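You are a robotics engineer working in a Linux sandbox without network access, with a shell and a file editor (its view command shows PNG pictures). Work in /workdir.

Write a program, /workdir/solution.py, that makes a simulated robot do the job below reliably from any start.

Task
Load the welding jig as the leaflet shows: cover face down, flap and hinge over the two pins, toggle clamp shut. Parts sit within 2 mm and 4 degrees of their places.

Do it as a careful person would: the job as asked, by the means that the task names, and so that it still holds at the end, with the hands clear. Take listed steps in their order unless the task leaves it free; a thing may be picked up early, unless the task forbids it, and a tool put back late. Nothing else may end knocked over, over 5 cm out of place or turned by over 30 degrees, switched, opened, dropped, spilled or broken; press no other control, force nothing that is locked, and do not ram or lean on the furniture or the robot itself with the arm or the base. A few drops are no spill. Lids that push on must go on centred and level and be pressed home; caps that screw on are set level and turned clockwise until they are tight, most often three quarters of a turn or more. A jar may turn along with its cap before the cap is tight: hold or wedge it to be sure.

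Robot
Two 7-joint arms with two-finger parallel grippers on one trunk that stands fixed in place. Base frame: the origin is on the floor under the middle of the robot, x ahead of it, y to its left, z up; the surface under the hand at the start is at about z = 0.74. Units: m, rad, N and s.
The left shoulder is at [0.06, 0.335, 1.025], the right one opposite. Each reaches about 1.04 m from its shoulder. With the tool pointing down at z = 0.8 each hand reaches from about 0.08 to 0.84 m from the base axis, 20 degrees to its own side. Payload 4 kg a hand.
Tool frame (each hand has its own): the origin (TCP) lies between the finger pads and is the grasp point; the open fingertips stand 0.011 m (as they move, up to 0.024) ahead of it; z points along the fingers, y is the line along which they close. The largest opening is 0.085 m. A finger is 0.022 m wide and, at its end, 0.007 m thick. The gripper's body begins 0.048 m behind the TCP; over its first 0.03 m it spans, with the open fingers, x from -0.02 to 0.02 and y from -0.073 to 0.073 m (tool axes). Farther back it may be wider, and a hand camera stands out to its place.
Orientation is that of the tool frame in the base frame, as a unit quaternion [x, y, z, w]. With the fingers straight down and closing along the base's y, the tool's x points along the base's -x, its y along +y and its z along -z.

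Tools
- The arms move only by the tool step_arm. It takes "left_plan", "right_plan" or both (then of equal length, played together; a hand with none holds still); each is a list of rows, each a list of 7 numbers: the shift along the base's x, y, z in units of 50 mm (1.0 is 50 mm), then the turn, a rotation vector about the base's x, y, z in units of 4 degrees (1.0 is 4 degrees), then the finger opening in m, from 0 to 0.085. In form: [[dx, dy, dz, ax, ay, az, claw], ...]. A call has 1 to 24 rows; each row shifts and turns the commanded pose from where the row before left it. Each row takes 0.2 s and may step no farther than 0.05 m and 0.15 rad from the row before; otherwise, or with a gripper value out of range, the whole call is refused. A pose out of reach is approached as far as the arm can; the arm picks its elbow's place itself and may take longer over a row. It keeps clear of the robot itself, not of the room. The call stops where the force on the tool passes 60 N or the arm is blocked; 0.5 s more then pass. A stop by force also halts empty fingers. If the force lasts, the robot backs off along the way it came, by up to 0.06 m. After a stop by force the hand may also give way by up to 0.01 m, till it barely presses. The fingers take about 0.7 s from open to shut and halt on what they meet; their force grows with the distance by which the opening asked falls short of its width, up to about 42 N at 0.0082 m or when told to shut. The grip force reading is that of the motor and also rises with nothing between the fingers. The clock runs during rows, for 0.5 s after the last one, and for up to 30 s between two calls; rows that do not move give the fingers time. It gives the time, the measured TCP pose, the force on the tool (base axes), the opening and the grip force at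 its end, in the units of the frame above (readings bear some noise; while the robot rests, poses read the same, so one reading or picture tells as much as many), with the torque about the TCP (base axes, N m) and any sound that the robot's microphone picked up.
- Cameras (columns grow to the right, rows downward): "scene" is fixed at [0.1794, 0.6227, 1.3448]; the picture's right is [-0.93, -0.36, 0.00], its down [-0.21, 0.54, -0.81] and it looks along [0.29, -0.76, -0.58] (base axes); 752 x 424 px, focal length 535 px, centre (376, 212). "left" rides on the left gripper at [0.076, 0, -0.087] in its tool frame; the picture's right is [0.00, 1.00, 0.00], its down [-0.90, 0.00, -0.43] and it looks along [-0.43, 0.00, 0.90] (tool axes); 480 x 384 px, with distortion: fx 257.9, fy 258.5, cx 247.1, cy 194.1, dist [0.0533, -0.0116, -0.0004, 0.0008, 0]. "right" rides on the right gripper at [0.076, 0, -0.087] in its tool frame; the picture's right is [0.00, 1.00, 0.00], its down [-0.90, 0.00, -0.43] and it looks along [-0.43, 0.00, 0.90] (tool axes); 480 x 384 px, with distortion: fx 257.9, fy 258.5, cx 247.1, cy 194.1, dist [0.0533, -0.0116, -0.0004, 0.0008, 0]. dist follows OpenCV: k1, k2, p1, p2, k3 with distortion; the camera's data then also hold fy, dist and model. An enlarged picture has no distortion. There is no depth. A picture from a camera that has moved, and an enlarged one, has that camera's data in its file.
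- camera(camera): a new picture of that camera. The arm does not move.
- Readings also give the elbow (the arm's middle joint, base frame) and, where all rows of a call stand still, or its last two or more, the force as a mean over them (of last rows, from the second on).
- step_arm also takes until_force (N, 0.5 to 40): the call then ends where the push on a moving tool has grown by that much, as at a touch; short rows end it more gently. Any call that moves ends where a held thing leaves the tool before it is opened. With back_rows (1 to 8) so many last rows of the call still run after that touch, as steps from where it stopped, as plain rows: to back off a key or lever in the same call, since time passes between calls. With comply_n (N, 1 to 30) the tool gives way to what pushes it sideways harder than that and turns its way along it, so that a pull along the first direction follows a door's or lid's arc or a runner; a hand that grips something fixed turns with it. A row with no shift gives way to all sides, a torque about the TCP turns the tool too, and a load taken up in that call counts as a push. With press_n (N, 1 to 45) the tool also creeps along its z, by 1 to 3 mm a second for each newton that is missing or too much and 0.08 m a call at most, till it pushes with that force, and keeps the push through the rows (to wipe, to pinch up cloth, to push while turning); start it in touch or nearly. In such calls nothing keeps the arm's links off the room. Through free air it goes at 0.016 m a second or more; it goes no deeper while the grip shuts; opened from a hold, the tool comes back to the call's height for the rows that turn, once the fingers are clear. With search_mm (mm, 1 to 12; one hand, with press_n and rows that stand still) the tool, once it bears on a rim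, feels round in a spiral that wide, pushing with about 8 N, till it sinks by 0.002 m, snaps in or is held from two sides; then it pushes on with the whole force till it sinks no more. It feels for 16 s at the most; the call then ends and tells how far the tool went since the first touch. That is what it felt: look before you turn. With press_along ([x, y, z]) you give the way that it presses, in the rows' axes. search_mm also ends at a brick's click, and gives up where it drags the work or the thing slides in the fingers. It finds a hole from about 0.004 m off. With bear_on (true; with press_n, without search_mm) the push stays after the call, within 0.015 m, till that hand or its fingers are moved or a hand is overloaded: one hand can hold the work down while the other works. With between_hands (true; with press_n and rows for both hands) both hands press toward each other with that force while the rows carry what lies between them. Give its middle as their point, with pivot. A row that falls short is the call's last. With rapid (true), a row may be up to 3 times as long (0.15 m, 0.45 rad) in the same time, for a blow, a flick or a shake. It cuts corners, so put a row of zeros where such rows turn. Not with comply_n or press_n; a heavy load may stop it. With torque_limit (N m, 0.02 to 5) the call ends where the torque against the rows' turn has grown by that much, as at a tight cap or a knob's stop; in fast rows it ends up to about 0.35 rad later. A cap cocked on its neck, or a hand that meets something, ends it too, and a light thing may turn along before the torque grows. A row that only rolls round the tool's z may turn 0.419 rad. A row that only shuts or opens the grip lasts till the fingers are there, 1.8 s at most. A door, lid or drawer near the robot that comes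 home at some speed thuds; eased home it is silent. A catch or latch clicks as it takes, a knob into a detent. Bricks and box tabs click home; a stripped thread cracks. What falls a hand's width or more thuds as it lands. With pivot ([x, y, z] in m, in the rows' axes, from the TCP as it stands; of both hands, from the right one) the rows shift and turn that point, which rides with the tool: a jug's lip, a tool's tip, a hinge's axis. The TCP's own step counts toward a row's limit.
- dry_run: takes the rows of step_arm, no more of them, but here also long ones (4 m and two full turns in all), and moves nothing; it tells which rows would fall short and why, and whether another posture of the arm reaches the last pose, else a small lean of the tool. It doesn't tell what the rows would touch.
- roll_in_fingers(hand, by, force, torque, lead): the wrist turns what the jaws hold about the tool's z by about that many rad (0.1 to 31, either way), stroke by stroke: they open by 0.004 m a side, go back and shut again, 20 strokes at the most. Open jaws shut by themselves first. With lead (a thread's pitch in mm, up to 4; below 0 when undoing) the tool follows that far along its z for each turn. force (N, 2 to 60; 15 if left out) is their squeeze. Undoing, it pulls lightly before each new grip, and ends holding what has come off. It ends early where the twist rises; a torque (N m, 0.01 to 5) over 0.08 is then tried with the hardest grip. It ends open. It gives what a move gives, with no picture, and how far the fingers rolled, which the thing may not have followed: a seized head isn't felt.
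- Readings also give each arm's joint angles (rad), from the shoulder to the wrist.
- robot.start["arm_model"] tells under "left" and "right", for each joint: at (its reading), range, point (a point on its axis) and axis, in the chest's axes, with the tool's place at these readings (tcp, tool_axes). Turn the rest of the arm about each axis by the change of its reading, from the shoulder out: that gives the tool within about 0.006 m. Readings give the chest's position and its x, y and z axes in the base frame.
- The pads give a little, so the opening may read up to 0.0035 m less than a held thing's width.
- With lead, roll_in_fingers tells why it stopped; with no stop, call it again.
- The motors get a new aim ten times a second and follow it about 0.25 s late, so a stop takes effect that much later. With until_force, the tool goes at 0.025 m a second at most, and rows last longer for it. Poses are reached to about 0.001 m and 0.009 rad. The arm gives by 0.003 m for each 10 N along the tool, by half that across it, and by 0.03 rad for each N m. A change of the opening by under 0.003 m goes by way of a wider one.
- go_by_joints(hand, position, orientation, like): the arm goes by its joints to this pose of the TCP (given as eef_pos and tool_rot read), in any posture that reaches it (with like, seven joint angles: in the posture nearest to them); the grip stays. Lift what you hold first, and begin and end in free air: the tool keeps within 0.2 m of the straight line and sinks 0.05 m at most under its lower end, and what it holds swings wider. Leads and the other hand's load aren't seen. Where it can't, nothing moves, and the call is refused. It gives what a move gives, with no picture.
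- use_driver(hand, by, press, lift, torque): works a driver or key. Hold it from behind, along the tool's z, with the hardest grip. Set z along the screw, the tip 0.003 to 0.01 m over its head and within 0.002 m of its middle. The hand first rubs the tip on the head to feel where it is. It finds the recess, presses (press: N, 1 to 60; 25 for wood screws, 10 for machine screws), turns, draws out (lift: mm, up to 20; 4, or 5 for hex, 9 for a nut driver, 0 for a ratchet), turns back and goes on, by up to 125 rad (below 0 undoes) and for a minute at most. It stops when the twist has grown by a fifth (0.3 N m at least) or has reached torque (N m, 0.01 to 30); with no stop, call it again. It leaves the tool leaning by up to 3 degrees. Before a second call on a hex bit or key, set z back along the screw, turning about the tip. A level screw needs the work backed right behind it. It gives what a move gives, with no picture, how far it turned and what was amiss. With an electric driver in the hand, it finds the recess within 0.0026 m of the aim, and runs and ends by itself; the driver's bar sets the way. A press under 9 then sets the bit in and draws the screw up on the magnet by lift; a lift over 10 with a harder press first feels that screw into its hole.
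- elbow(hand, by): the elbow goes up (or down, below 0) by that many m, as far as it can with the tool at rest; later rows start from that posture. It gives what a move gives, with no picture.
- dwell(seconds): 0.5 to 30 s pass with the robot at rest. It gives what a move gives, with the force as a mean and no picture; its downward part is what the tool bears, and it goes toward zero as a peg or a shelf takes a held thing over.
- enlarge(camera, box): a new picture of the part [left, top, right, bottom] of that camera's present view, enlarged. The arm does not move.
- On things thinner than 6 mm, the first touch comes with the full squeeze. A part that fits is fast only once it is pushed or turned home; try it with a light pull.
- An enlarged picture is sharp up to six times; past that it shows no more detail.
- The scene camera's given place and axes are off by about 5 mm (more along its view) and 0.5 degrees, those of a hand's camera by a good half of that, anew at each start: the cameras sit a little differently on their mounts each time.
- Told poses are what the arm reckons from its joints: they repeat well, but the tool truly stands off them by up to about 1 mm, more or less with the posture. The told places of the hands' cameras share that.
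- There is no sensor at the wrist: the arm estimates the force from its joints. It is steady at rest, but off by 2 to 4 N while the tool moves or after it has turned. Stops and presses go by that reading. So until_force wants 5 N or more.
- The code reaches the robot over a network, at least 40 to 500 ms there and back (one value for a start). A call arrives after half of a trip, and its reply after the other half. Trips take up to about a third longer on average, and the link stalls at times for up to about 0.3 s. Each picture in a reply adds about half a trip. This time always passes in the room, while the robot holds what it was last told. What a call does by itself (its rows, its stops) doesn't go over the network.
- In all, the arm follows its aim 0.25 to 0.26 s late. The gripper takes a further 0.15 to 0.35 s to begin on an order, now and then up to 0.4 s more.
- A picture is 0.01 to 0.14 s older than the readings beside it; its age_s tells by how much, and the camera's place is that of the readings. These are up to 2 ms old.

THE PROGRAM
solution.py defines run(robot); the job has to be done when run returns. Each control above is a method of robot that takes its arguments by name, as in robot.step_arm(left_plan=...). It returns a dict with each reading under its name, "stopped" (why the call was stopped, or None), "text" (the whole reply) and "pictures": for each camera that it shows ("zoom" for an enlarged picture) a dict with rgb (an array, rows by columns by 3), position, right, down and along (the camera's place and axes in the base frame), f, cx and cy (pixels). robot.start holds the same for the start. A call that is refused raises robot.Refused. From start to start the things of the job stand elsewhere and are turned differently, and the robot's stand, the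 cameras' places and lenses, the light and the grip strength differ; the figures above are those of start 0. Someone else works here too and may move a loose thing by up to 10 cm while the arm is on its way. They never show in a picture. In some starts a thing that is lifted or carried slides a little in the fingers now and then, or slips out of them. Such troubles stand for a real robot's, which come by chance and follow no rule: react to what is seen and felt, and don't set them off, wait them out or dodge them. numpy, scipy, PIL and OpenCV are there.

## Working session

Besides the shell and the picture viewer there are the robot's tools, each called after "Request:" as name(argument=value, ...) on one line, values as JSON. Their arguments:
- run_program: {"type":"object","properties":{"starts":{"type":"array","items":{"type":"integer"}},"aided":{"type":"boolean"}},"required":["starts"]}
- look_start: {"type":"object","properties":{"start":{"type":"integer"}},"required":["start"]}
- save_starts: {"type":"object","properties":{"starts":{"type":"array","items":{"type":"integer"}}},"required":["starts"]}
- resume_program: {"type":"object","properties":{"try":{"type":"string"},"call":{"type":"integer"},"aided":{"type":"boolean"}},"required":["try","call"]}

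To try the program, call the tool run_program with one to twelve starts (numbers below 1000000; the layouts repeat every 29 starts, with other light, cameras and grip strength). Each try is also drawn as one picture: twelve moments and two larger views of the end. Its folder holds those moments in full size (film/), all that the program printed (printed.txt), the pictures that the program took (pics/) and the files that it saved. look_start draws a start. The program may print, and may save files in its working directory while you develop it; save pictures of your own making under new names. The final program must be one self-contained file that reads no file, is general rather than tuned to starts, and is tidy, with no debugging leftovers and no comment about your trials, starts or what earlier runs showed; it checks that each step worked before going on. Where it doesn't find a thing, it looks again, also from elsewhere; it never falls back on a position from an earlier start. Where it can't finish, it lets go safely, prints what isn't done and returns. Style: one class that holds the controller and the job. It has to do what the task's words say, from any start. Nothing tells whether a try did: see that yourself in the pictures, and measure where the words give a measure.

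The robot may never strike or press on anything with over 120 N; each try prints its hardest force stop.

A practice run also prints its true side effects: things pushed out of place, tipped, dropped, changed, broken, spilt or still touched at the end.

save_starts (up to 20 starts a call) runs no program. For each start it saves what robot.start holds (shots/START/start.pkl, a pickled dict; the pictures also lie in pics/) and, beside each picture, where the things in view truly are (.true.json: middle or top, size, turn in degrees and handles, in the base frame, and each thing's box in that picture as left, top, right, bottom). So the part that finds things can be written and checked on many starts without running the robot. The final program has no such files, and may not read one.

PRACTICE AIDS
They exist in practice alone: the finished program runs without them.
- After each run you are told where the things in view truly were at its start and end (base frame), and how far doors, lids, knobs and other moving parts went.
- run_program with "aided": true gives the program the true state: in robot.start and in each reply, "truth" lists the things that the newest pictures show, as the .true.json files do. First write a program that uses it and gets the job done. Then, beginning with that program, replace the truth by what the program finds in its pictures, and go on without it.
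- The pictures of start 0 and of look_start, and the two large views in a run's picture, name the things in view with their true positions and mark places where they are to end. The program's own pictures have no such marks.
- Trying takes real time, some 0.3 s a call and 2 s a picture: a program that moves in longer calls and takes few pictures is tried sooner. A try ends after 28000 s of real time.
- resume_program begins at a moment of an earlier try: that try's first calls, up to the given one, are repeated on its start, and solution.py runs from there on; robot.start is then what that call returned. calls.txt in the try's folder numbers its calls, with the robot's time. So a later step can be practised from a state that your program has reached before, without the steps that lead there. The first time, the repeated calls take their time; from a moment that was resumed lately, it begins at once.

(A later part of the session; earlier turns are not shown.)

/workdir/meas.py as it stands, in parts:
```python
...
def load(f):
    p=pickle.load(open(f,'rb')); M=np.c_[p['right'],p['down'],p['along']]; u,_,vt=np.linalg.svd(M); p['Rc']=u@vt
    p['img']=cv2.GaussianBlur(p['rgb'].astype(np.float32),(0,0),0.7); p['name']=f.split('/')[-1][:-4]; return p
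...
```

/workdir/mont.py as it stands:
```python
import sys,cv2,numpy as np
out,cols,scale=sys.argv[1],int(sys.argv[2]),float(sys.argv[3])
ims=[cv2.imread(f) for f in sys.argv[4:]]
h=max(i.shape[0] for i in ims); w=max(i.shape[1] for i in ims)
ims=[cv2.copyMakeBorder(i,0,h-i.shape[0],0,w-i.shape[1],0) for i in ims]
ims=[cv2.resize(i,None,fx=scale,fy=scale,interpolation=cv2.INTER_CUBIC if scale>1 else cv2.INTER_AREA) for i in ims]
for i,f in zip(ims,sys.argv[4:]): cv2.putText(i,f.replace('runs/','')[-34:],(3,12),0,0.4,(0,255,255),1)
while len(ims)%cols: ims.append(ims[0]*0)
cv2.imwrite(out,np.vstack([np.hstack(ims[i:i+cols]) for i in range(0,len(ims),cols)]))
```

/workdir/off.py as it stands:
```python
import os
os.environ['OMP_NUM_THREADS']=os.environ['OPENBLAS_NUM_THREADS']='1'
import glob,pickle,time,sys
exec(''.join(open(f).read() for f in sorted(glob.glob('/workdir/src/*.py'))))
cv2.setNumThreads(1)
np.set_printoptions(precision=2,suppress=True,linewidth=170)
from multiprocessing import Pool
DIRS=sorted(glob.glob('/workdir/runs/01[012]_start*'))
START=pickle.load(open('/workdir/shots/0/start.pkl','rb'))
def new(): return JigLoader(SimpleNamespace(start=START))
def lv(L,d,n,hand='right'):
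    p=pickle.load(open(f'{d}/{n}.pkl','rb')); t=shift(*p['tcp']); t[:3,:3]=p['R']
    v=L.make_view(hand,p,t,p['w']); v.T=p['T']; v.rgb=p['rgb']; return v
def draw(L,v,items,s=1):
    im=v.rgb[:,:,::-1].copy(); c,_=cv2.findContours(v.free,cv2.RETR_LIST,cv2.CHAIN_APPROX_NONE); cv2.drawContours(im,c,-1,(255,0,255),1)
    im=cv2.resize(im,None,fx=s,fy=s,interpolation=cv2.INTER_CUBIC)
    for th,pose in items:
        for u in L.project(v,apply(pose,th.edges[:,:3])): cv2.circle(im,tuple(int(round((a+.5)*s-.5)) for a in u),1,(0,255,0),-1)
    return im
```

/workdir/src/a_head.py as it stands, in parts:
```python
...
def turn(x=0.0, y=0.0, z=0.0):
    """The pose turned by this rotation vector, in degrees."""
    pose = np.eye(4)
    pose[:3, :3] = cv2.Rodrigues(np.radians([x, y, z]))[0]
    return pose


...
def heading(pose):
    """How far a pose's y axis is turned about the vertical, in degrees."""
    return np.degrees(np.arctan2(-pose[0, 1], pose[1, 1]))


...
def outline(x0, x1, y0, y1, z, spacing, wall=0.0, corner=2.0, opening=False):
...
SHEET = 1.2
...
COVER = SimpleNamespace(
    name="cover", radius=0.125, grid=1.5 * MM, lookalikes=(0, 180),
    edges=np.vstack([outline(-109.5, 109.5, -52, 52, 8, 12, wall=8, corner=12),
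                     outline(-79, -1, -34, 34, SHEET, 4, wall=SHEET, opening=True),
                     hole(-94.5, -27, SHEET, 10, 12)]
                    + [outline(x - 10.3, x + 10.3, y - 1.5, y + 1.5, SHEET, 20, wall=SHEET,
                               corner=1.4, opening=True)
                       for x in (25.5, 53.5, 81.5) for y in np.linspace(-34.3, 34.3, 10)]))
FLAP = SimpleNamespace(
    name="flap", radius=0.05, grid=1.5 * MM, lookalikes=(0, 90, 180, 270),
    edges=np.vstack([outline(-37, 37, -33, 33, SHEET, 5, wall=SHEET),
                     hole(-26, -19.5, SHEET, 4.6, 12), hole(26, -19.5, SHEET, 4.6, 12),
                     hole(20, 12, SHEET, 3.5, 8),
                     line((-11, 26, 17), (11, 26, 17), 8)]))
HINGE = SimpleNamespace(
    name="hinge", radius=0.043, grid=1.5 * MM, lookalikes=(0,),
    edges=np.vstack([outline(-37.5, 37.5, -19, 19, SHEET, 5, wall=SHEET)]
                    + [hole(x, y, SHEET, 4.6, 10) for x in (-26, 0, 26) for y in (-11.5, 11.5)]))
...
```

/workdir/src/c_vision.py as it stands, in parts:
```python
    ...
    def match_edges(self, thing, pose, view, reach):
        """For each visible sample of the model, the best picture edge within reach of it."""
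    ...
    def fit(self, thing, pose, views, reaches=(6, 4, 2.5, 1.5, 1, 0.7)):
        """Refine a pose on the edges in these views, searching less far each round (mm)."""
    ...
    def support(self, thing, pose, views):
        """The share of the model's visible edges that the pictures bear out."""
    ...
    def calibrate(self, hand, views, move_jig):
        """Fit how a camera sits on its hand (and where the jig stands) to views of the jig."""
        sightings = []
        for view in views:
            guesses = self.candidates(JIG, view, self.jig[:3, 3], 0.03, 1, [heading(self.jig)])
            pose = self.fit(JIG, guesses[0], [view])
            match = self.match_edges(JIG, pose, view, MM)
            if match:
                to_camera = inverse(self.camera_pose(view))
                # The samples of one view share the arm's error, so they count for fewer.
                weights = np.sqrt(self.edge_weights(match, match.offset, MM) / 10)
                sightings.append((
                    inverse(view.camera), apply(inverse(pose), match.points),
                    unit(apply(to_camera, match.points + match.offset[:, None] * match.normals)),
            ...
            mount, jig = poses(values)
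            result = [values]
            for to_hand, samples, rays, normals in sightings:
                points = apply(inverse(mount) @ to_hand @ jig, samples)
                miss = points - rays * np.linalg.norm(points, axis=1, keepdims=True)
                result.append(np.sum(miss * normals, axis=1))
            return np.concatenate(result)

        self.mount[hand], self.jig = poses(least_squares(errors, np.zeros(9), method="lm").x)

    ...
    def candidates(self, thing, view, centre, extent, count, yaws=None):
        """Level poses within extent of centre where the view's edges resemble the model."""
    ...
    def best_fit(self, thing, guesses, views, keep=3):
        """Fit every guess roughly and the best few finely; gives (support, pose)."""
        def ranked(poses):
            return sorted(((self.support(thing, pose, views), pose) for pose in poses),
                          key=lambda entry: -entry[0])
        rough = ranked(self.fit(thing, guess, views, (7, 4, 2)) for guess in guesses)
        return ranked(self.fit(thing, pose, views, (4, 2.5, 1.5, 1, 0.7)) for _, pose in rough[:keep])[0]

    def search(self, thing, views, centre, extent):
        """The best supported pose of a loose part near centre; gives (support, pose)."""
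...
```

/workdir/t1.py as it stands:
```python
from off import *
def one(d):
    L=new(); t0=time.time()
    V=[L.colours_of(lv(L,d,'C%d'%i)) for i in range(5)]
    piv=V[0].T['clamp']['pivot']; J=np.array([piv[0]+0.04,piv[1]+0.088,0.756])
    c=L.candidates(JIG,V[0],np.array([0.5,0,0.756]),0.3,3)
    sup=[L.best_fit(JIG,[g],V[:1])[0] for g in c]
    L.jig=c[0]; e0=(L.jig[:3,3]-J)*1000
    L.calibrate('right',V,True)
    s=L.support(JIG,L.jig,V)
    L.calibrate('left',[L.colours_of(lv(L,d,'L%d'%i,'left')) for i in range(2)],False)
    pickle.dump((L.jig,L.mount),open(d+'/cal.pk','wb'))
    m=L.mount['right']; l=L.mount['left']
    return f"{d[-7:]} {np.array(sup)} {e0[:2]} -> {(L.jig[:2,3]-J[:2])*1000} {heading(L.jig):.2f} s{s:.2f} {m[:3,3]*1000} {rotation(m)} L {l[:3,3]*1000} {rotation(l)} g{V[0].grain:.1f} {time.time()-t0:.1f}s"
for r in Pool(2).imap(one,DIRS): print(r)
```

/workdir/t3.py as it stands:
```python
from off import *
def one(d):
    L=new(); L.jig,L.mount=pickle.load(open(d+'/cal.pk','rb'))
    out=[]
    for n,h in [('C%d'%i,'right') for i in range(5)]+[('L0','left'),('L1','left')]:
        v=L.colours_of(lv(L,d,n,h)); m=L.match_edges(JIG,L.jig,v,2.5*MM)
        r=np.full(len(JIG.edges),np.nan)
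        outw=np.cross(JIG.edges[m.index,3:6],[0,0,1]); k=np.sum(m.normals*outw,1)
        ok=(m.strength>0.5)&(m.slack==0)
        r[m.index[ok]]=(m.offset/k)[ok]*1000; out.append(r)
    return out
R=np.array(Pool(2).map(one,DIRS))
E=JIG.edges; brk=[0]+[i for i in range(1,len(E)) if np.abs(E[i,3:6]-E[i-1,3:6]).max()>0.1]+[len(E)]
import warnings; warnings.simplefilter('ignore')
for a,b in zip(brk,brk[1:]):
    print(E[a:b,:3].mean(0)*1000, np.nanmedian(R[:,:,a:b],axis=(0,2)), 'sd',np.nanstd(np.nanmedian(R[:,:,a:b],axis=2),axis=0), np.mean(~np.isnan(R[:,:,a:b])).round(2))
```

```bash
cd /workdir && python - <<'E'
s=open('src/c_vision.py').read()
s=s.replace("pose = self.fit(JIG, guesses[0], [view])","pose = self.fit(JIG, guesses[0], [view], (14, 10, 6, 4, 2, 1, 1))")
s=s.replace('least_squares(errors, np.zeros(9), method="lm")','least_squares(errors, np.zeros(9), loss="soft_l1", x_scale="jac")')
open('src/c_vision.py','w').write(s)
E
python t1.py | cut -c1-8,40-200 | awk '{print}' | sed -n '1,3p;16p;19p;23p'; python t3.py
cat > t5.py <<'E'
from off import *
def truth(T,n):
    t=T[n]; return np.array(t['centre']),t['yaw'],t.get('tilt'),t['foot_top_z']
def one(d):
    L=new(); L.jig,L.mount=pickle.load(open(d+'/cal.pk','rb')); out=[d[-7:]]; ims=[]; P={}
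    for th,h,z,dy in ((FLAP,'right',0.75,90),(HINGE,'right',0.756,90),(COVER,'left',0.76,-90)):
        V=[lv(L,d,th.name+str(i),h) for i in range(2)]
        c,yaw,tilt,ft=truth(V[0].T,th.name); t0=time.time()
        s,p=L.search(th,V,np.r_[c[:2]+0.004,z],0.02); P[th.name]=p
        e=(heading(p)-yaw-dy+180)%360-180
        if th is HINGE: e=(e+90)%180-90
        out.append(f"{th.name[0]} {s:.2f} {np.round((p[:2,3]-c[:2])*1000,1)} z{(p[2,3]-ft[0])*1000:.1f} y{e:.1f} t{np.degrees(np.arccos(p[2,2])):.0f}/{tilt} {time.time()-t0:.1f}s")
        for i,v in enumerate(V): cv2.imwrite(f'{d}/o_{th.name}{i}.png',draw(L,v,[(th,p)]))
    pickle.dump(P,open(d+'/parts.pk','wb'))
    return ' | '.join(out)
for r in Pool(2).imap(one,DIRS): print(r)
E
python t5.py
```

```text
start22  [-0.28 -0.09] -0.05 s0.91 [-1.69 -0.52  3.87] [-0.01 -0.09 -0.03] L [ 0.45  1.4  -4.64] [-0.12 -0.19  0.07] g0.8 0.7s
start25  0.33 -2.16] 0.11 s0.92 [-2.51  1.13 -5.39] [-0.07 -0.06 -0.01] L [ 1.83 -1.38 -3.28] [-0.01 -0.03 -0.16] g0.7 0.9s
start30  [ 1.28 -1.02] 0.16 s0.93 [1.69 2.67 3.99] [ 0.23 -0.09 -0.06] L [ 2.7   1.08 -3.74] [ 0.05 -0.45 -0.38] g0.8 0.7s
start13  1.19 -0.9 ] -0.07 s0.83 [-1.68  1.28 -6.36] [0.14 0.08 0.07] L [ 2.13 -0.4   0.62] [ 0.26  0.05 -0.38] g1.5 0.6s
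start16  [-0.46 -0.24] 0.06 s0.82 [-1.99  4.09 -5.22] [ 0.19 -0.08 -0.03] L [ 0.75  0.66 -2.89] [-0.02  0.4   0.02] g0.9 0.6s
start21 .9  -0.16] 0.20 s0.82 [ 0.12 -2.36  9.28] [ 0.03 -0.19 -0.1 ] L [-0.02 -4.04 -4.8 ] [ 0.14  0.1  -0.21] g1.0 0.7s
[ -0. -53.   0.] [ 0.15  0.04  0.03 -0.05  0.   -0.01 -0.07] sd [0.16 0.16 0.13 0.08 0.07 0.08 0.04] 0.98
[111.  -0.   0.] [-0.17 -0.12 -0.11   nan -0.12 -0.06   nan] sd [0.22 0.15 0.15  nan 0.14 0.05  nan] 0.71
[ 0. 53.  0.] [ 0.09  0.1   0.02  0.04 -0.01  0.05 -0.  ] sd [0.14 0.12 0.12 0.08 0.07 0.06 0.05] 0.92
[-111.    0.    0.] [ 0.16  0.02 -0.02 -0.06 -0.16 -0.07  0.02] sd [0.17 0.14 0.25 0.18 0.16 0.12 0.12] 1.0
[  82.  -122.2   -5. ] [ 0.06 -0.   -0.06 -0.11 -0.01 -0.05 -0.01] sd [0.13 0.19 0.15 0.11 0.19 0.06 0.11] 0.9
[103.2 -96.   -5. ] [ 0.45  0.17  0.   -0.24  0.19  0.   -0.13] sd [0.24 0.15 0.17 0.   0.17 0.1  0.07] 0.71
[ 82.  -69.8  -5. ] [-0.03 -0.1  -0.11 -0.14 -0.94 -0.26 -0.31] sd [0.12 0.2  0.13 0.11 0.18 0.07 0.14] 0.99
[ 60.8 -96.   -5. ] [ 0.05 -0.12  0.01  0.01 -0.31 -0.12 -0.08] sd [0.37 0.28 0.22 0.34 0.27 0.2  0.22] 0.97
start22 | f 0.82 [-0.6 -0.7] z-0.2 y0.4 t0/0 0.4s | h 0.87 [-0.6 -0.8] z-0.2 y-0.1 t0/0 0.1s | c 0.70 [ 0.6 -0. ] z-1.4 y-0.0 t1/180 0.5s
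start25 | f 0.87 [ 0.4 -2.1] z0.5 y0.0 t0/0 0.4s | h 0.95 [ 0.  -1.8] z1.3 y0.2 t1/0 0.1s | c 0.67 [-1. -2.] z2.3 y-0.2 t1/180 0.5s
start30 | f 0.92 [-1.4 -1.1] z15.2 y0.6 t23/23 0.4s | h 0.97 [ 1.6 -0.9] z1.3 y0.2 t0/0 0.1s | c 0.70 [ 0.5 -0.6] z0.8 y-0.1 t1/180 0.5s
_start0 | f 0.93 [-2.   1.1] z0.5 y0.4 t0/0 0.4s | h 0.93 [-1.7  1.1] z0.4 y-0.0 t0/0 0.1s | c 0.71 [0.3 1. ] z-0.9 y-0.0 t1/180 0.5s
start10 | f 0.86 [0.5 0.8] z0.5 y0.6 t0/0 0.4s | h 0.97 [0.5 0.8] z0.8 y0.3 t1/0 0.2s | c 0.84 [-0.2  1. ] z-2.3 y0.2 t1/180 0.5s
start11 | f 0.84 [0.7 1.7] z6.2 y0.2 t7/7 0.4s | h 0.75 [1.3 1. ] z0.3 y0.2 t1/0 0.1s | c 0.69 [0.5 0.8] z-1.5 y0.2 t1/180 0.6s
start12 | f 0.73 [-0.1  0.9] z0.4 y-0.4 t0/0 0.4s | h 0.93 [ 0.2 -0. ] z0.9 y-0.1 t0/0 0.1s | c 0.72 [1.5 0.9] z-1.3 y-0.1 t1/180 0.5s
_start2 | f 0.84 [-1.5  0.7] z11.1 y0.4 t14/14 0.4s | h 0.90 [-1.3 -0.5] z0.4 y0.2 t0/0 0.1s | c 0.77 [-1.2 -0.8] z0.2 y0.1 t0/180 0.5s
_start3 | f 0.92 [-1.  -0.4] z0.2 y-0.6 t0/0 0.4s | h 0.97 [-0.4 -0.7] z0.9 y-0.2 t0/0 0.1s | c 0.80 [-0.5 -0.4] z0.5 y-0.3 t0/180 0.5s
_start4 | f 0.77 [0.8 1.1] z0.0 y-0.6 t0/0 0.4s | h 0.83 [0.4 1.2] z-0.3 y-0.3 t0/0 0.1s | c 0.86 [0.1 1.3] z-1.3 y-0.3 t1/180 0.5s
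_start5 | f 0.90 [1.1 2. ] z10.9 y-0.5 t15/15 0.4s | h 0.91 [ 1.  -0.3] z0.2 y0.0 t0/0 0.1s | c 0.78 [ 0.1 -0.2] z-2.2 y0.1 t1/180 0.5s
_start6 | f 0.84 [-0.  -4.2] z13.8 y0.4 t23/24 0.4s | h 0.95 [ 0.5 -0.6] z-0.1 y-0.0 t0/0 0.1s | c 0.74 [0.4 0. ] z1.9 y-0.3 t1/180 0.5s
_start7 | f 0.79 [0.8 0. ] z0.6 y-0.1 t1/0 0.4s | h 0.79 [ 0.8 -0.5] z0.3 y0.2 t0/0 0.1s | c 0.68 [0.6 0.2] z0.4 y0.1 t0/180 0.5s
_start8 | f 0.93 [-0.5  0.5] z1.0 y0.7 t1/0 0.4s | h 0.96 [-0.1  1. ] z1.2 y0.6 t0/0 0.1s | c 0.76 [-1.   0.5] z0.1 y0.4 t1/180 0.8s
_start9 | f 0.87 [ 1.3 -2.3] z8.0 y-0.1 t14/15 0.4s | h 0.94 [-0.5 -1.2] z0.4 y0.1 t0/0 0.2s | c 0.77 [ 0.1 -0.7] z1.0 y-0.1 t1/180 0.5s
start13 | f 0.81 [ 0.9 -0.6] z0.2 y-0.4 t1/0 0.5s | h 0.86 [ 1.2 -1. ] z0.1 y-0.1 t0/0 0.1s | c 0.76 [ 1.2 -0.7] z0.6 y-0.3 t1/180 0.5s
start14 | f 0.92 [-1.   0.9] z5.1 y-0.4 t6/6 0.4s | h 0.96 [-0.9  0.4] z0.5 y0.1 t0/0 0.1s | c 0.79 [-0.9  0.3] z-2.4 y0.0 t1/180 0.5s
start15 | f 0.85 [-0.2  0.8] z0.1 y-0.5 t0/0 0.4s | h 0.77 [0.6 1.2] z-0.0 y-0.1 t0/0 0.2s | c 0.84 [-0.1  1.6] z0.9 y-0.2 t0/180 0.5s
start16 | f 0.92 [-0.5 -0.2] z0.4 y0.2 t0/0 0.4s | h 0.92 [-0.5 -0. ] z0.8 y0.1 t0/0 0.1s | c 0.81 [-1.  -0.6] z-0.8 y0.1 t1/180 0.5s
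start17 | f 0.92 [ 0.5 -0.6] z5.7 y0.1 t10/10 0.4s | h 0.92 [-1.  -0.7] z0.1 y0.0 t0/0 0.1s | c 0.80 [-0.4 -0.2] z1.0 y-0.2 t1/180 0.5s
start18 | f 0.90 [-1.   0.7] z0.3 y-0.2 t0/0 0.4s | h 0.84 [-0.8  0.9] z0.5 y-0.1 t0/0 0.1s | c 0.72 [0. 1.] z-0.6 y-0.2 t0/180 0.5s
start20 | f 0.91 [-0.2  0. ] z-0.1 y-0.6 t2/0 0.4s | h 0.94 [-0.2 -0.4] z-0.5 y-0.3 t0/0 0.2s | c 0.78 [-0.1 -0.5] z-0.2 y-0.4 t1/180 0.5s
start21 | f 0.93 [ 1.3 -0.2] z0.6 y-0.3 t0/0 0.4s | h 0.96 [ 1.2 -0.1] z0.2 y0.2 t0/0 0.2s | c 0.70 [ 0.4 -0. ] z-0.6 y0.2 t0/180 0.5s
start23 | f 0.89 [ 1.6 -0.4] z10.8 y-0.1 t17/16 0.4s | h 0.95 [-1.2 -0.7] z0.4 y0.1 t0/0 0.1s | c 0.70 [-0.  -0.7] z-2.2 y0.1 t0/180 0.5s
start24 | f 0.91 [ 1.8 -0.7] z3.4 y-0.3 t4/4 0.4s | h 0.98 [1.7 0.4] z0.4 y0.1 t0/0 0.2s | c 0.85 [0.7 0.7] z-0.7 y-0.0 t0/180 0.5s
start26 | f 0.69 [2. 2.] z2.4 y-0.0 t1/0 0.4s | h 0.64 [1.6 0.9] z1.2 y-0.3 t0/0 0.1s | c 0.71 [-0.1  1.4] z-2.7 y-0.2 t1/180 0.5s
start27 | f 0.92 [2.2 0.3] z7.3 y0.2 t12/11 0.4s | h 0.94 [1.1 0.5] z0.3 y0.2 t0/0 0.1s | c 0.82 [0.1 0.4] z0.0 y0.1 t0/180 0.5s
```

```bash
cd /workdir && cat > t6.py <<'E'
from off import *
import warnings; warnings.simplefilter('ignore')
def groups(E):
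    brk=[0]
    for i in range(1,len(E)):
        c=E[i,3:6]@E[i-1,3:6]; dist=np.linalg.norm(E[i,:3]-E[i-1,:3])
        if c<0.5 or (c<0.9999 and dist>0.004): brk.append(i)
    return list(zip(brk,brk[1:]+[len(E)]))
for th,h in ((FLAP,'right'),(HINGE,'right'),(COVER,'left')):
    R=[];S=[]
    for d in DIRS:
        L=new(); L.jig,L.mount=pickle.load(open(d+'/cal.pk','rb')); P=pickle.load(open(d+'/parts.pk','rb'))[th.name]
        for i in range(2):
            v=lv(L,d,th.name+str(i),h); p=L.fit(th,P,[v],(2,1,.7)) if th is COVER else P
            m=L.match_edges(th,p,v,1.5*MM)
            outw=np.cross(th.edges[m.index,3:6],[0,0,1])@p[:3,:3].T; k=np.sum(m.normals*outw,1)
            for A,ok in ((R,m.slack==0),(S,m.slack>0)):
                ok=ok&(m.strength>0.5); r=np.full(len(th.edges),np.nan); r[m.index[ok]]=(m.offset/k)[ok]*1000; A.append(r)
    R=np.nanmedian(R,0); S=np.nanmedian(S,0); print(th.name)
    G=groups(th.edges)
    for a,b in G[:12 if th is not COVER else 9]: print(th.edges[a:b,:3].mean(0)*1000,'sil',np.round(R[a:b],1),'wall',np.round(np.nanmedian(S[a:b]),2))
    if th is COVER: print(np.hstack(R[-120:].reshape(3,10,4)))
E
python t6.py; python mont.py v/a.png 3 1 runs/010_start30/o_{flap0,hinge0,cover0}.png runs/012_start26/o_{flap1,hinge1,cover1}.png
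```

```text
flap
[  0.  -33.    1.2] sil [-0.  -0.  -0.1 -0.1 -0.  -0.  -0.  -0.  -0.  -0.1 -0.1 -0.  -0.  -0.1] wall -0.08
[37.  -0.   1.2] sil [0.1 0.1 0.1 0.1 0.  0.  0.  0.1 0.  0.  0.  0. ] wall -0.05
[-0.  33.   1.2] sil [0.  0.  0.  0.  0.  0.  0.1 0.  0.1 0.  0.  0.1 0.  0. ] wall -0.06
[-31.5   -9.75   1.2 ] sil [-0.  -0.   0.   0.  -0.   0.   0.   0.   0.   0.   0.   0.   0.1  0.2  0.2  0.2  0.2  0.2 -0.  -0.  -0.1 -0.   0.   0.1] wall 0.04
[ 26.  -19.5   1.2] sil [ 0.1  0.2  0.2  0.2  0.2  0.2  0.1  0.  -0.  -0.  -0.   0.1] wall 0.0
[20.  12.   1.2] sil [0.2 0.1 0.1 0.1 0.2 0.2 0.2 0.2] wall 0.1
[-0. 26. 17.] sil [0.1 0.1 0.1 0.  0.  0.  0.  0.1] wall nan
hinge
[  0.  -19.    1.2] sil [ 0.  0.  0.  0.  0.  0.  0. -0. -0.  0. -0. -0. -0. -0.] wall 0.12
[37.5  0.   1.2] sil [-0.  -0.   0.   0.2  0.   0.   0. ] wall 0.08
[ 0.  19.   1.2] sil [0.  0.  0.  0.  0.  0.1 0.1 0.1 0.  0.1 0.  0.1 0.1 0. ] wall 0.05
[-30.74  -6.76   1.2 ] sil [-0.  -0.  -0.   0.1  0.  -0.  -0.  -0.  -0.   0.1  0.2  0.1 -0.  -0.1 -0.   0.2  0.1] wall 0.09
[-26.   11.5   1.2] sil [ 0.   0.   0.1  0.2 -0.  -0.2 -0.1  0.1  0.2  0.1] wall 0.04
[ -0.  -11.5   1.2] sil [-0.   0.   0.1  0.2  0.2  0.1  0.1  0.1  0.2  0.1] wall 0.05
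[-0.  11.5  1.2] sil [0.1 0.1 0.2 0.3 0.2 0.  0.  0.1 0.3 0.2] wall 0.09
[ 26.  -11.5   1.2] sil [-0.1 -0.1  0.1  0.2  0.1  0.   0.1  0.1  0.2  0.1] wall 0.05
[26.  11.5  1.2] sil [ 0.  -0.   0.2  0.2  0.2  0.1  0.1  0.1  0.2  0.1] wall 0.11
cover
[  0. -52.   8.] sil [-0.6 -0.7 -0.6 -0.6 -0.6 -0.6 -0.6 -0.7 -0.6 -0.7 -0.6 -0.6 -0.7 -0.7 -0.7 -0.6] wall 1.3
[109.5   0.    8. ] sil [-0.1 -0.2 -0.3 -0.2 -0.3 -0.3 -0.3] wall nan
[-0. 52.  8.] sil [ 0.3  0.3  0.3  0.4  0.4  0.4  0.5  0.4  0.4  0.4  0.4  0.4  0.3  0.2  0.2 -0.2] wall nan
[-109.5    0.     8. ] sil [-0.7 -0.7 -0.6 -0.6 -0.5 -0.5 -0.4] wall nan
[-40.   34.    1.2] sil [nan nan nan nan nan nan nan nan nan nan nan nan nan nan nan nan nan nan] wall -0.15
[-1.   0.   1.2] sil [-0.  -0.1 -0.1 -0.1 -0.1 -0.1 -0.1 -0.1 -0.1 -0.  -0.1 -0.  -0.  -0.   0.   0.1] wall nan
[-40.  -34.    1.2] sil [ 0.  -0.1 -0.1 -0.1 -0.1 -0.1 -0.1 -0.  -0.  -0.1 -0.1 -0.1 -0.1 -0.   0.   0.1  0.1  0.2] wall -0.15
[-79.    0.    1.2] sil [nan nan nan nan nan nan nan nan nan nan nan nan nan nan nan nan] wall -0.19
[-94.5 -27.    1.2] sil [-0.2  0.   0.3  0.4  nan  nan  nan  nan -0.1 -0.1 -0.  -0.2] wall -0.36
[[ 0.27  0.38  0.09   nan  0.11   nan -0.31  0.14  0.23   nan  0.05  0.42]
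 [ 0.23  0.44  0.05   nan  0.13   nan -0.07  0.16  0.18   nan  0.04  0.46]
 [ 0.24  0.42  0.05   nan  0.17   nan -0.02  0.17  0.21   nan  0.03  0.44]
 [ 0.22  0.46  0.03   nan  0.11   nan -0.02  0.17  0.18   nan  0.02  0.45]
 [ 0.18  0.45 -0.02   nan  0.05   nan -0.08  0.16  0.16   nan  0.01  0.47]
 [  nan  0.46 -0.05   nan   nan   nan -0.05  0.14   nan   nan  0.01  0.44]
 [  nan  0.45 -0.05   nan   nan   nan -0.01  0.14   nan   nan -0.06  0.44]
 [  nan  0.46 -0.13   nan   nan   nan  0.01  0.17   nan   nan -0.07  0.45]
 [  nan  0.46 -0.12   nan   nan   nan -0.02  0.21   nan   nan -0.08  0.42]
 [  nan  0.5  -0.22   nan   nan   nan  0.27  0.26   nan   nan -0.11  0.46]]
```

View /workdir/v/a.png

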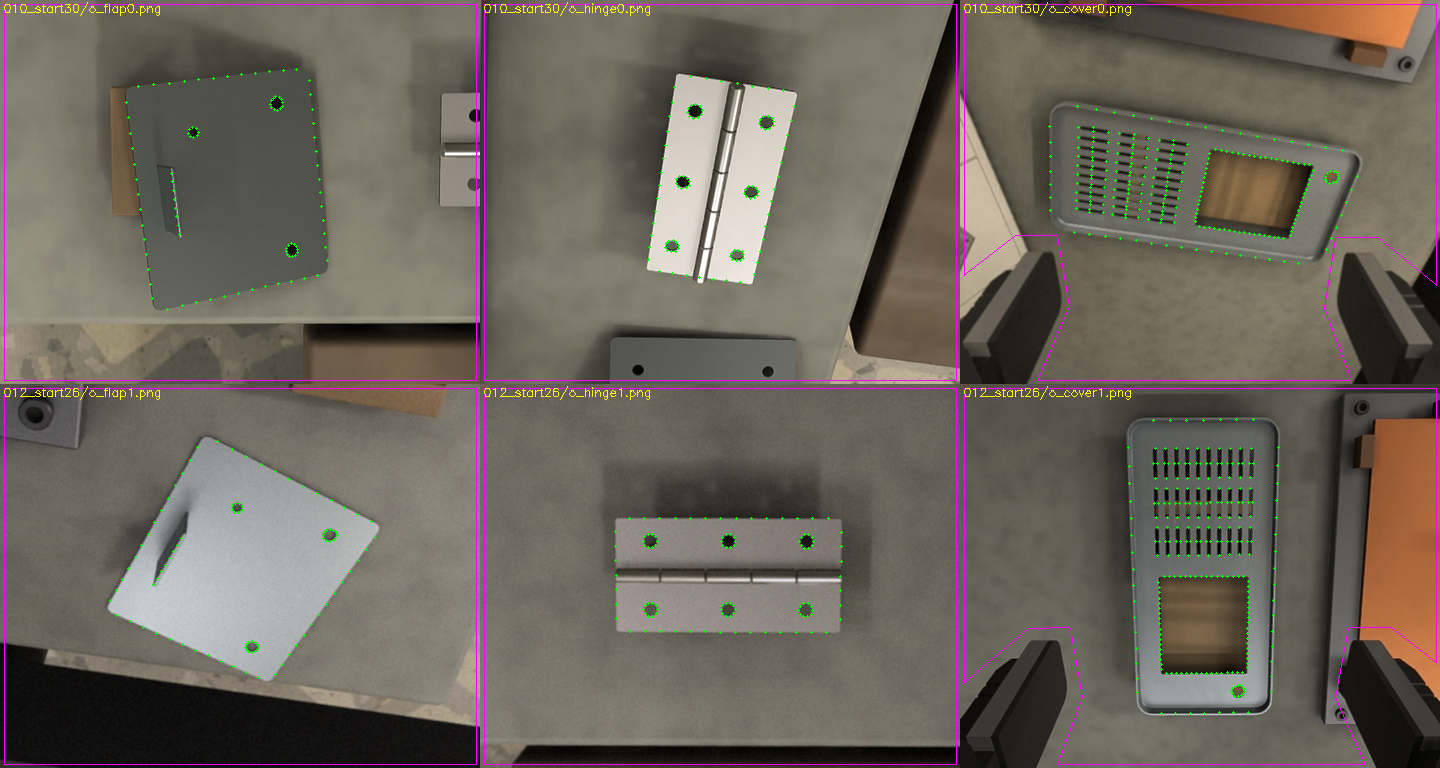

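```bash
cd /workdir && python - <<'E'
s=open('src/a_head.py').read()
s=s.replace("outline(-109.5, 109.5, -52, 52, 8, 12, wall=8, corner=12)","outline(-109.4, 109.4, -51.9, 51.9, 8, 12, wall=8, corner=12)")
s=s.replace("outline(x - 10.3, x + 10.3, y - 1.5, y + 1.5, SHEET, 20, wall=SHEET,","outline(x - 10, x + 10, y - 1.5, y + 1.5, SHEET, 20, wall=SHEET,")
s=s.replace("for x in (25.5, 53.5, 81.5) for y in np.linspace(-34.3, 34.3, 10)","for x in (25.3, 53.4, 81.5) for y in np.linspace(-34.2, 34.2, 10)")
s=s.replace("SHEET, 4.6,","SHEET, 4.5,").replace("SHEET, 3.5,","SHEET, 3.3,")
open('src/a_head.py','w').write(s)
E
cat > t7.py <<'E'
from off import *
def one(d):
    L=new(); L.jig,L.mount=pickle.load(open(d+'/cal.pk','rb')); out=[d[-7:]]; P=pickle.load(open(d+'/parts.pk','rb'))
    V=[lv(L,d,'C%d'%i) for i in range(3)]
    for th in (FLAP,HINGE,COVER):
        t0=time.time(); res=[]
        for v in V:
            for g in L.candidates(th,v,L.jig[:3,3]+[0,0,-0.006],0.3,6):
                res.append(L.best_fit(th,[g@turn(z=a) for a in th.lookalikes[:2]],V,1))
        res.sort(key=lambda e:-e[0])
        good=[s for s,p in res if np.linalg.norm(p[:2,3]-P[th.name][:2,3])<0.02]+[0]
        bad=[s for s,p in res if np.linalg.norm(p[:2,3]-P[th.name][:2,3])>=0.02]
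        out.append(f"{th.name[0]} n{len(good)-1} {good[0]:.2f} vs {bad[0]:.2f} {'!!' if bad[0]>good[0] else '  '} {time.time()-t0:.1f}s")
    return ' | '.join(out)
for r in Pool(2).imap(one,DIRS): print(r)
E
python t7.py
```

```text
start22 | f n3 0.79 vs 0.56    2.0s | h n4 0.92 vs 0.62    1.5s | c n2 0.81 vs 0.52    5.2s
start25 | f n2 0.92 vs 0.56    1.9s | h n4 0.93 vs 0.64    1.5s | c n2 0.84 vs 0.54    5.1s
start30 | f n0 0.00 vs 0.59 !! 1.7s | h n6 0.94 vs 0.63    1.5s | c n2 0.86 vs 0.54    4.4s
_start0 | f n3 0.86 vs 0.56    1.8s | h n4 0.93 vs 0.61    1.5s | c n2 0.81 vs 0.44    4.3s
start10 | f n2 0.91 vs 0.57    1.6s | h n7 0.95 vs 0.63    1.3s | c n2 0.85 vs 0.54    4.1s
start11 | f n3 0.78 vs 0.58    1.7s | h n6 0.94 vs 0.62    1.3s | c n2 0.88 vs 0.50    4.3s
start12 | f n2 0.82 vs 0.52    1.6s | h n5 0.93 vs 0.61    1.3s | c n2 0.89 vs 0.54    4.8s
_start2 | f n2 0.80 vs 0.59    1.6s | h n6 0.94 vs 0.62    1.4s | c n2 0.83 vs 0.51    5.1s
_start3 | f n3 0.91 vs 0.54    1.5s | h n4 0.95 vs 0.63    1.5s | c n2 0.87 vs 0.55    4.3s
_start4 | f n2 0.87 vs 0.58    1.7s | h n6 0.94 vs 0.62    1.3s | c n2 0.86 vs 0.49    4.3s
_start5 | f n2 0.55 vs 0.65 !! 1.6s | h n6 0.95 vs 0.63    1.3s | c n2 0.86 vs 0.55    4.8s
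_start6 | f n0 0.00 vs 0.59 !! 1.5s | h n5 0.94 vs 0.65    1.3s | c n2 0.89 vs 0.54    4.2s
_start7 | f n2 0.81 vs 0.53    1.5s | h n7 0.94 vs 0.63    1.4s | c n2 0.89 vs 0.58    4.3s
_start8 | f n3 0.94 vs 0.57    1.5s | h n5 0.93 vs 0.61    1.6s | c n2 0.87 vs 0.48    4.1s
_start9 | f n3 0.83 vs 0.56    1.7s | h n4 0.94 vs 0.60    1.5s | c n2 0.85 vs 0.52    4.6s
start13 | f n3 0.77 vs 0.55    1.5s | h n4 0.93 vs 0.60    1.4s | c n2 0.82 vs 0.67    4.3s
start14 | f n3 0.91 vs 0.56    2.1s | h n5 0.94 vs 0.62    1.5s | c n2 0.86 vs 0.54    4.8s
start15 | f n3 0.89 vs 0.54    1.7s | h n5 0.93 vs 0.62    1.4s | c n2 0.85 vs 0.54    4.4s
start16 | f n3 0.86 vs 0.57    1.5s | h n5 0.94 vs 0.62    1.3s | c n2 0.81 vs 0.52    4.5s
start17 | f n2 0.90 vs 0.58    1.7s | h n6 0.93 vs 0.61    1.3s | c n2 0.88 vs 0.55    4.7s
start18 | f n3 0.87 vs 0.54    1.5s | h n5 0.92 vs 0.61    1.5s | c n2 0.88 vs 0.55    4.5s
start20 | f n3 0.88 vs 0.58    1.7s | h n8 0.95 vs 0.61    1.4s | c n2 0.87 vs 0.54    4.7s
start21 | f n4 0.85 vs 0.55    1.6s | h n6 0.92 vs 0.62    1.7s | c n2 0.89 vs 0.45    5.6s
start23 | f n1 0.83 vs 0.56    1.6s | h n6 0.94 vs 0.63    1.7s | c n2 0.89 vs 0.41    4.5s
start24 | f n2 0.72 vs 0.59    1.7s | h n7 0.93 vs 0.61    1.4s | c n2 0.89 vs 0.56    5.6s
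start26 | f n2 0.84 vs 0.56    1.5s | h n5 0.89 vs 0.58    1.3s | c n2 0.82 vs 0.46    4.9s
start27 | f n2 0.55 vs 0.56 !! 1.6s | h n6 0.94 vs 0.60    1.3s | c n2 0.84 vs 0.52    4.8s
```

```bash
cd /workdir && cat > t8.py <<'E'
from off import *
def one(d):
    L=new(); L.jig,L.mount=pickle.load(open(d+'/cal.pk','rb')); out=[d[-7:]]; P=pickle.load(open(d+'/parts.pk','rb'))
    for th,other in ((FLAP,HINGE),(HINGE,FLAP)):
        V=[lv(L,d,th.name+str(i)) for i in range(2)]
        ps=[L.fit(th,P[th.name],[v],(2,1,.7,.7)) for v in V]
        out.append(f"{np.array([L.support(th,p,[v]) for p,v in zip(ps,V)])} {np.round((ps[0]-ps[1])[:3,3]*1000,1)}")
        s,p=L.search(other,V,P[th.name][:3,3],0.02); out.append(f"false {s:.2f}")
    return ' | '.join(out)
for r in Pool(2).imap(one,DIRS): print(r)
E
python t8.py; tail -32 runs/012_start26/log.txt | cut -c1-150
```

```text
start22 | [0.92 0.97] [-0.9 -0.5 -0.7] | false 0.51 | [0.98 0.96] [0.9 0.5 0.6] | false 0.55
start25 | [0.89 0.94] [ 0.2 -0.3 -0.6] | false 0.38 | [0.98 0.97] [-0.1  0.1  0.9] | false 0.62
start30 | [0.92 0.97] [-0.1  0.2 -0.1] | false 0.32 | [0.99 0.99] [-0.3  0.   0. ] | false 0.59
_start0 | [0.98 0.98] [-0.3 -0.2  0.1] | false 0.42 | [0.97 0.96] [0.7 0.2 0.7] | false 0.59
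start10 | [0.91 0.99] [ 0.1 -0.4  0.3] | false 0.36 | [0.99 0.98] [-0.   0.1  0.4] | false 0.61
start11 | [0.91 0.89] [ 0.2 -0.3  0.7] | false 0.41 | [0.99 0.98] [0.1 0.7 0.1] | false 0.51
start12 | [0.78 0.99] [0.2 0.1 4.1] | false 0.36 | [0.98 0.99] [-0.   0.3 -0.1] | false 0.55
_start2 | [0.97 0.81] [-0.7 -0.1  0.3] | false 0.38 | [0.98 0.98] [0.3 0.4 0.1] | false 0.55
_start3 | [0.97 0.99] [-0.3 -0.3 -0. ] | false 0.39 | [0.99 0.98] [0.1 0.1 0.6] | false 0.62
_start4 | [0.9  0.94] [-0.3 -0.6 -0.1] | false 0.45 | [0.99 0.98] [ 0.6  0.5 -0.3] | false 0.51
_start5 | [0.98 0.85] [ 0.1 -0.   0.7] | false 0.43 | [0.99 0.98] [0.3 0.4 0.1] | false 0.58
_start6 | [0.95 0.94] [-1.3 -0.9 -2.1] | false 0.32 | [0.99 0.98] [0.8 0.2 0.6] | false 0.54
_start7 | [0.86 0.97] [-0.4 -0.5 -1.4] | false 0.36 | [0.99 0.99] [ 0.4  0.6 -0.3] | false 0.53
_start8 | [0.97 0.98] [ 0.6 -0.1  0.9] | false 0.35 | [0.98 0.98] [-0.2 -0.2  0.2] | false 0.57
_start9 | [0.9  0.89] [-0.   0.1  1.1] | false 0.38 | [0.98 0.96] [0.5 0.2 0.9] | false 0.58
start13 | [0.96 0.95] [ 0.1 -0.5  0.5] | false 0.33 | [0.98 0.95] [0.4 0.5 0.3] | false 0.51
start14 | [0.97 0.98] [-0.2 -0.2 -0.3] | false 0.40 | [0.99 0.98] [0.2 0.3 0.6] | false 0.60
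start15 | [0.97 0.99] [-0.4 -0.5  0.3] | false 0.37 | [0.99 0.97] [0.6 0.7 0.1] | false 0.55
start16 | [0.96 0.93] [0.3 0.2 0.2] | false 0.36 | [0.98 0.98] [ 0.  -0.3  0.1] | false 0.59
start17 | [0.98 0.98] [-0.5 -0.3  0.4] | false 0.39 | [0.99 0.98] [0.4 0.4 0.4] | false 0.47
start18 | [0.98 0.98] [ 0.1 -0.4  0.8] | false 0.37 | [0.99 0.98] [0.1 0.5 0.2] | false 0.57
start20 | [0.96 0.92] [-0.6  0.1 -0.5] | false 0.36 | [0.98 0.99] [0.7 0.3 0.6] | false 0.57
start21 | [0.94 0.96] [ 0. -0. -0.] | false 0.37 | [0.99 0.97] [0.6 0.2 0.9] | false 0.59
start23 | [0.97 0.9 ] [-0.4 -0.2  0.1] | false 0.55 | [0.99 0.97] [0.4 0.2 0.2] | false 0.55
start24 | [0.91 0.92] [0.2 0.  0.2] | false 0.38 | [0.99 0.99] [ 0.   0.  -0.3] | false 0.55
start26 | [0.71 0.98] [0.5 0.  4.4] | false 0.36 | [0.97 0.96] [0.2 1.2 0. ] | false 0.48
start27 | [0.96 0.94] [ 0.  -0.1  0.5] | false 0.41 | [0.98 0.96] [0.4 0.2 0.3] | false 0.56
chest position: [-0.0002, 0.0, 1.0248]
chest axes: [[1.0, 0.0, 0.0], [0.0, 1.0, 0.0], [0.0, 0.0, 1.0]]
r to [ 411.  -40. 1026.] err [0.3 0.1 0.1] [ 0.34  0.11 -0.23] F [1.2, -0.5, 0.5] w 0.0851 0.0 []
[0.058, 0.576, -1.066, 1.442, 0.501, 1.414, 2.007] [0.2851, -0.3261, 1.3811]
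r to [ 411.  -40. 1026.] err [0.2 0.2 0.3] [ 0.08  0.08 -0.  ] F [0.1, 1.9, 0.4] w 0.0851 0.1 []
[0.262, 0.447, -0.654, 1.447, 0.271, 1.339, 0.641] [0.234, -0.2899, 1.406]
r to [ 411.  -40. 1026.] err [ 0.5 -0.2  0.5] [ 0.34  0.   -0.  ] F [0.4, 2.2, 0.6] w 0.0851 0.0 []
[0.487, 0.386, -0.291, 1.457, 0.108, 1.311, -0.785] [0.201, -0.262, 1.4149]
r to [411. -40. 906.] err [0.3 0.2 0.2] [ 0.23  0.   -0.  ] F [0.4, 2.7, 0.2] w 0.0851 0.0 []
[0.506, 0.508, -0.264, 1.686, 0.15, 0.965, -0.824] [0.241, -0.2359, 1.3931]
r to [411. -40. 906.] err [ 0.3 -0.5  0. ] [-0.    0.16  0.08] F [1.1, 2.2, 1.3] w 0.0851 0.1 []
[0.248, 0.593, -0.679, 1.674, 0.422, 1.028, 0.508] [0.2871, -0.28, 1.376]
r to [ 381. -270. 1006.] err [-0.3 -0.2  0.2] [ 0.06 -0.01  0.08] F [0.3, 2.7, 1.6] w 0.0851 0.0 []
[-0.778, 0.164, -0.899, 1.901, -0.052, 1.121, 1.482] [0.1, -0.3799, 1.441]
r to [ 264.   -206.86  910.  ] err [-0.2  -0.64  0.  ] [-0.13 -0.04  0.24] F [1.3, 2.3, 0.8] w 0.0851 0.1 []
[-0.859, 0.068, -0.962, 2.423, -0.461, 0.698, 1.831] [0.0689, -0.3529, 1.4449]
r to [ 322.18 -180.74  910.  ] err [ 0.22 -0.36  0.2 ] [0.09 0.07 0.1 ] F [0.1, 2.0, 1.0] w 0.0851 0.1 []
[0.195, 0.258, -0.347, 2.08, 0.07, 0.902, -0.405] [0.1651, -0.3148, 1.4318]
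r to [ 532.8  -205.87  910.  ] err [ 0.1  -0.43 -0.1 ] [0.2  0.08 0.1 ] F [-0.5, 2.5, 1.4] w 0.0851 0.0 []
[0.099, 0.627, -0.246, 1.459, 0.141, 1.161, -0.194] [0.3052, -0.3108, 1.367]
r to [ 481.   -231.91  910.  ] err [-0.1  -0.89  0.7 ] [0.12 0.08 0.01] F [1.1, 3.0, 0.9] w 0.0851 0.2 []
[-0.597, 0.609, -0.864, 1.808, 0.138, 0.855, 1.326] [0.2521, -0.47, 1.373]
r to [ 400. -340. 1000.] err [-0.3 -0.2 -0.1] [ 0.   -0.16 -0.08] F [1.1, 1.1, -0.2] w 0.0851 0.1 []
[-0.759, 0.216, -0.864, 1.857, 0.18, 1.147, 1.401] [0.1171, -0.3941, 1.4368]
l to [443.71  92.92 950.  ] err [ 0.09 -0.12 -0.2 ] [-0.09 -0.28 -0.02] F [1.9, -2.2, 1.7] w 0.0851 0.2 []
[0.141, 0.574, -0.728, 1.56, 0.447, 1.239, 0.429] [0.2829, 0.3051, 1.3809]
l to [433.61 165.   950.  ] err [0.49 0.9  0.1 ] [ 0.04  0.18 -0.34] F [-0.1, -3.9, 3.7] w 0.0851 0.1 []
[0.182, 0.229, -0.386, 1.997, 0.328, 0.735, -0.764] [0.1521, 0.319, 1.4349]
l to [ 411.   10. 1006.] err [ 0.6  1.2 -0.4] [ 0.23 -0.   -0.11] F [0.9, -3.5, 2.6] w 0.0851 0.0 []
[0.45, 0.471, -0.449, 1.428, 0.208, 1.293, -0.913] [0.232, 0.253, 1.4012]
l to [411.  10. 906.] err [0.1 1.3 0.4] [ 0.23 -0.   -0.11] F [0.4, -4.5, 1.0] w 0.0851 0.1 []
[0.457, 0.574, -0.433, 1.611, 0.272, 1.019, -0.972] [0.2661, 0.236, 1.3799]
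```

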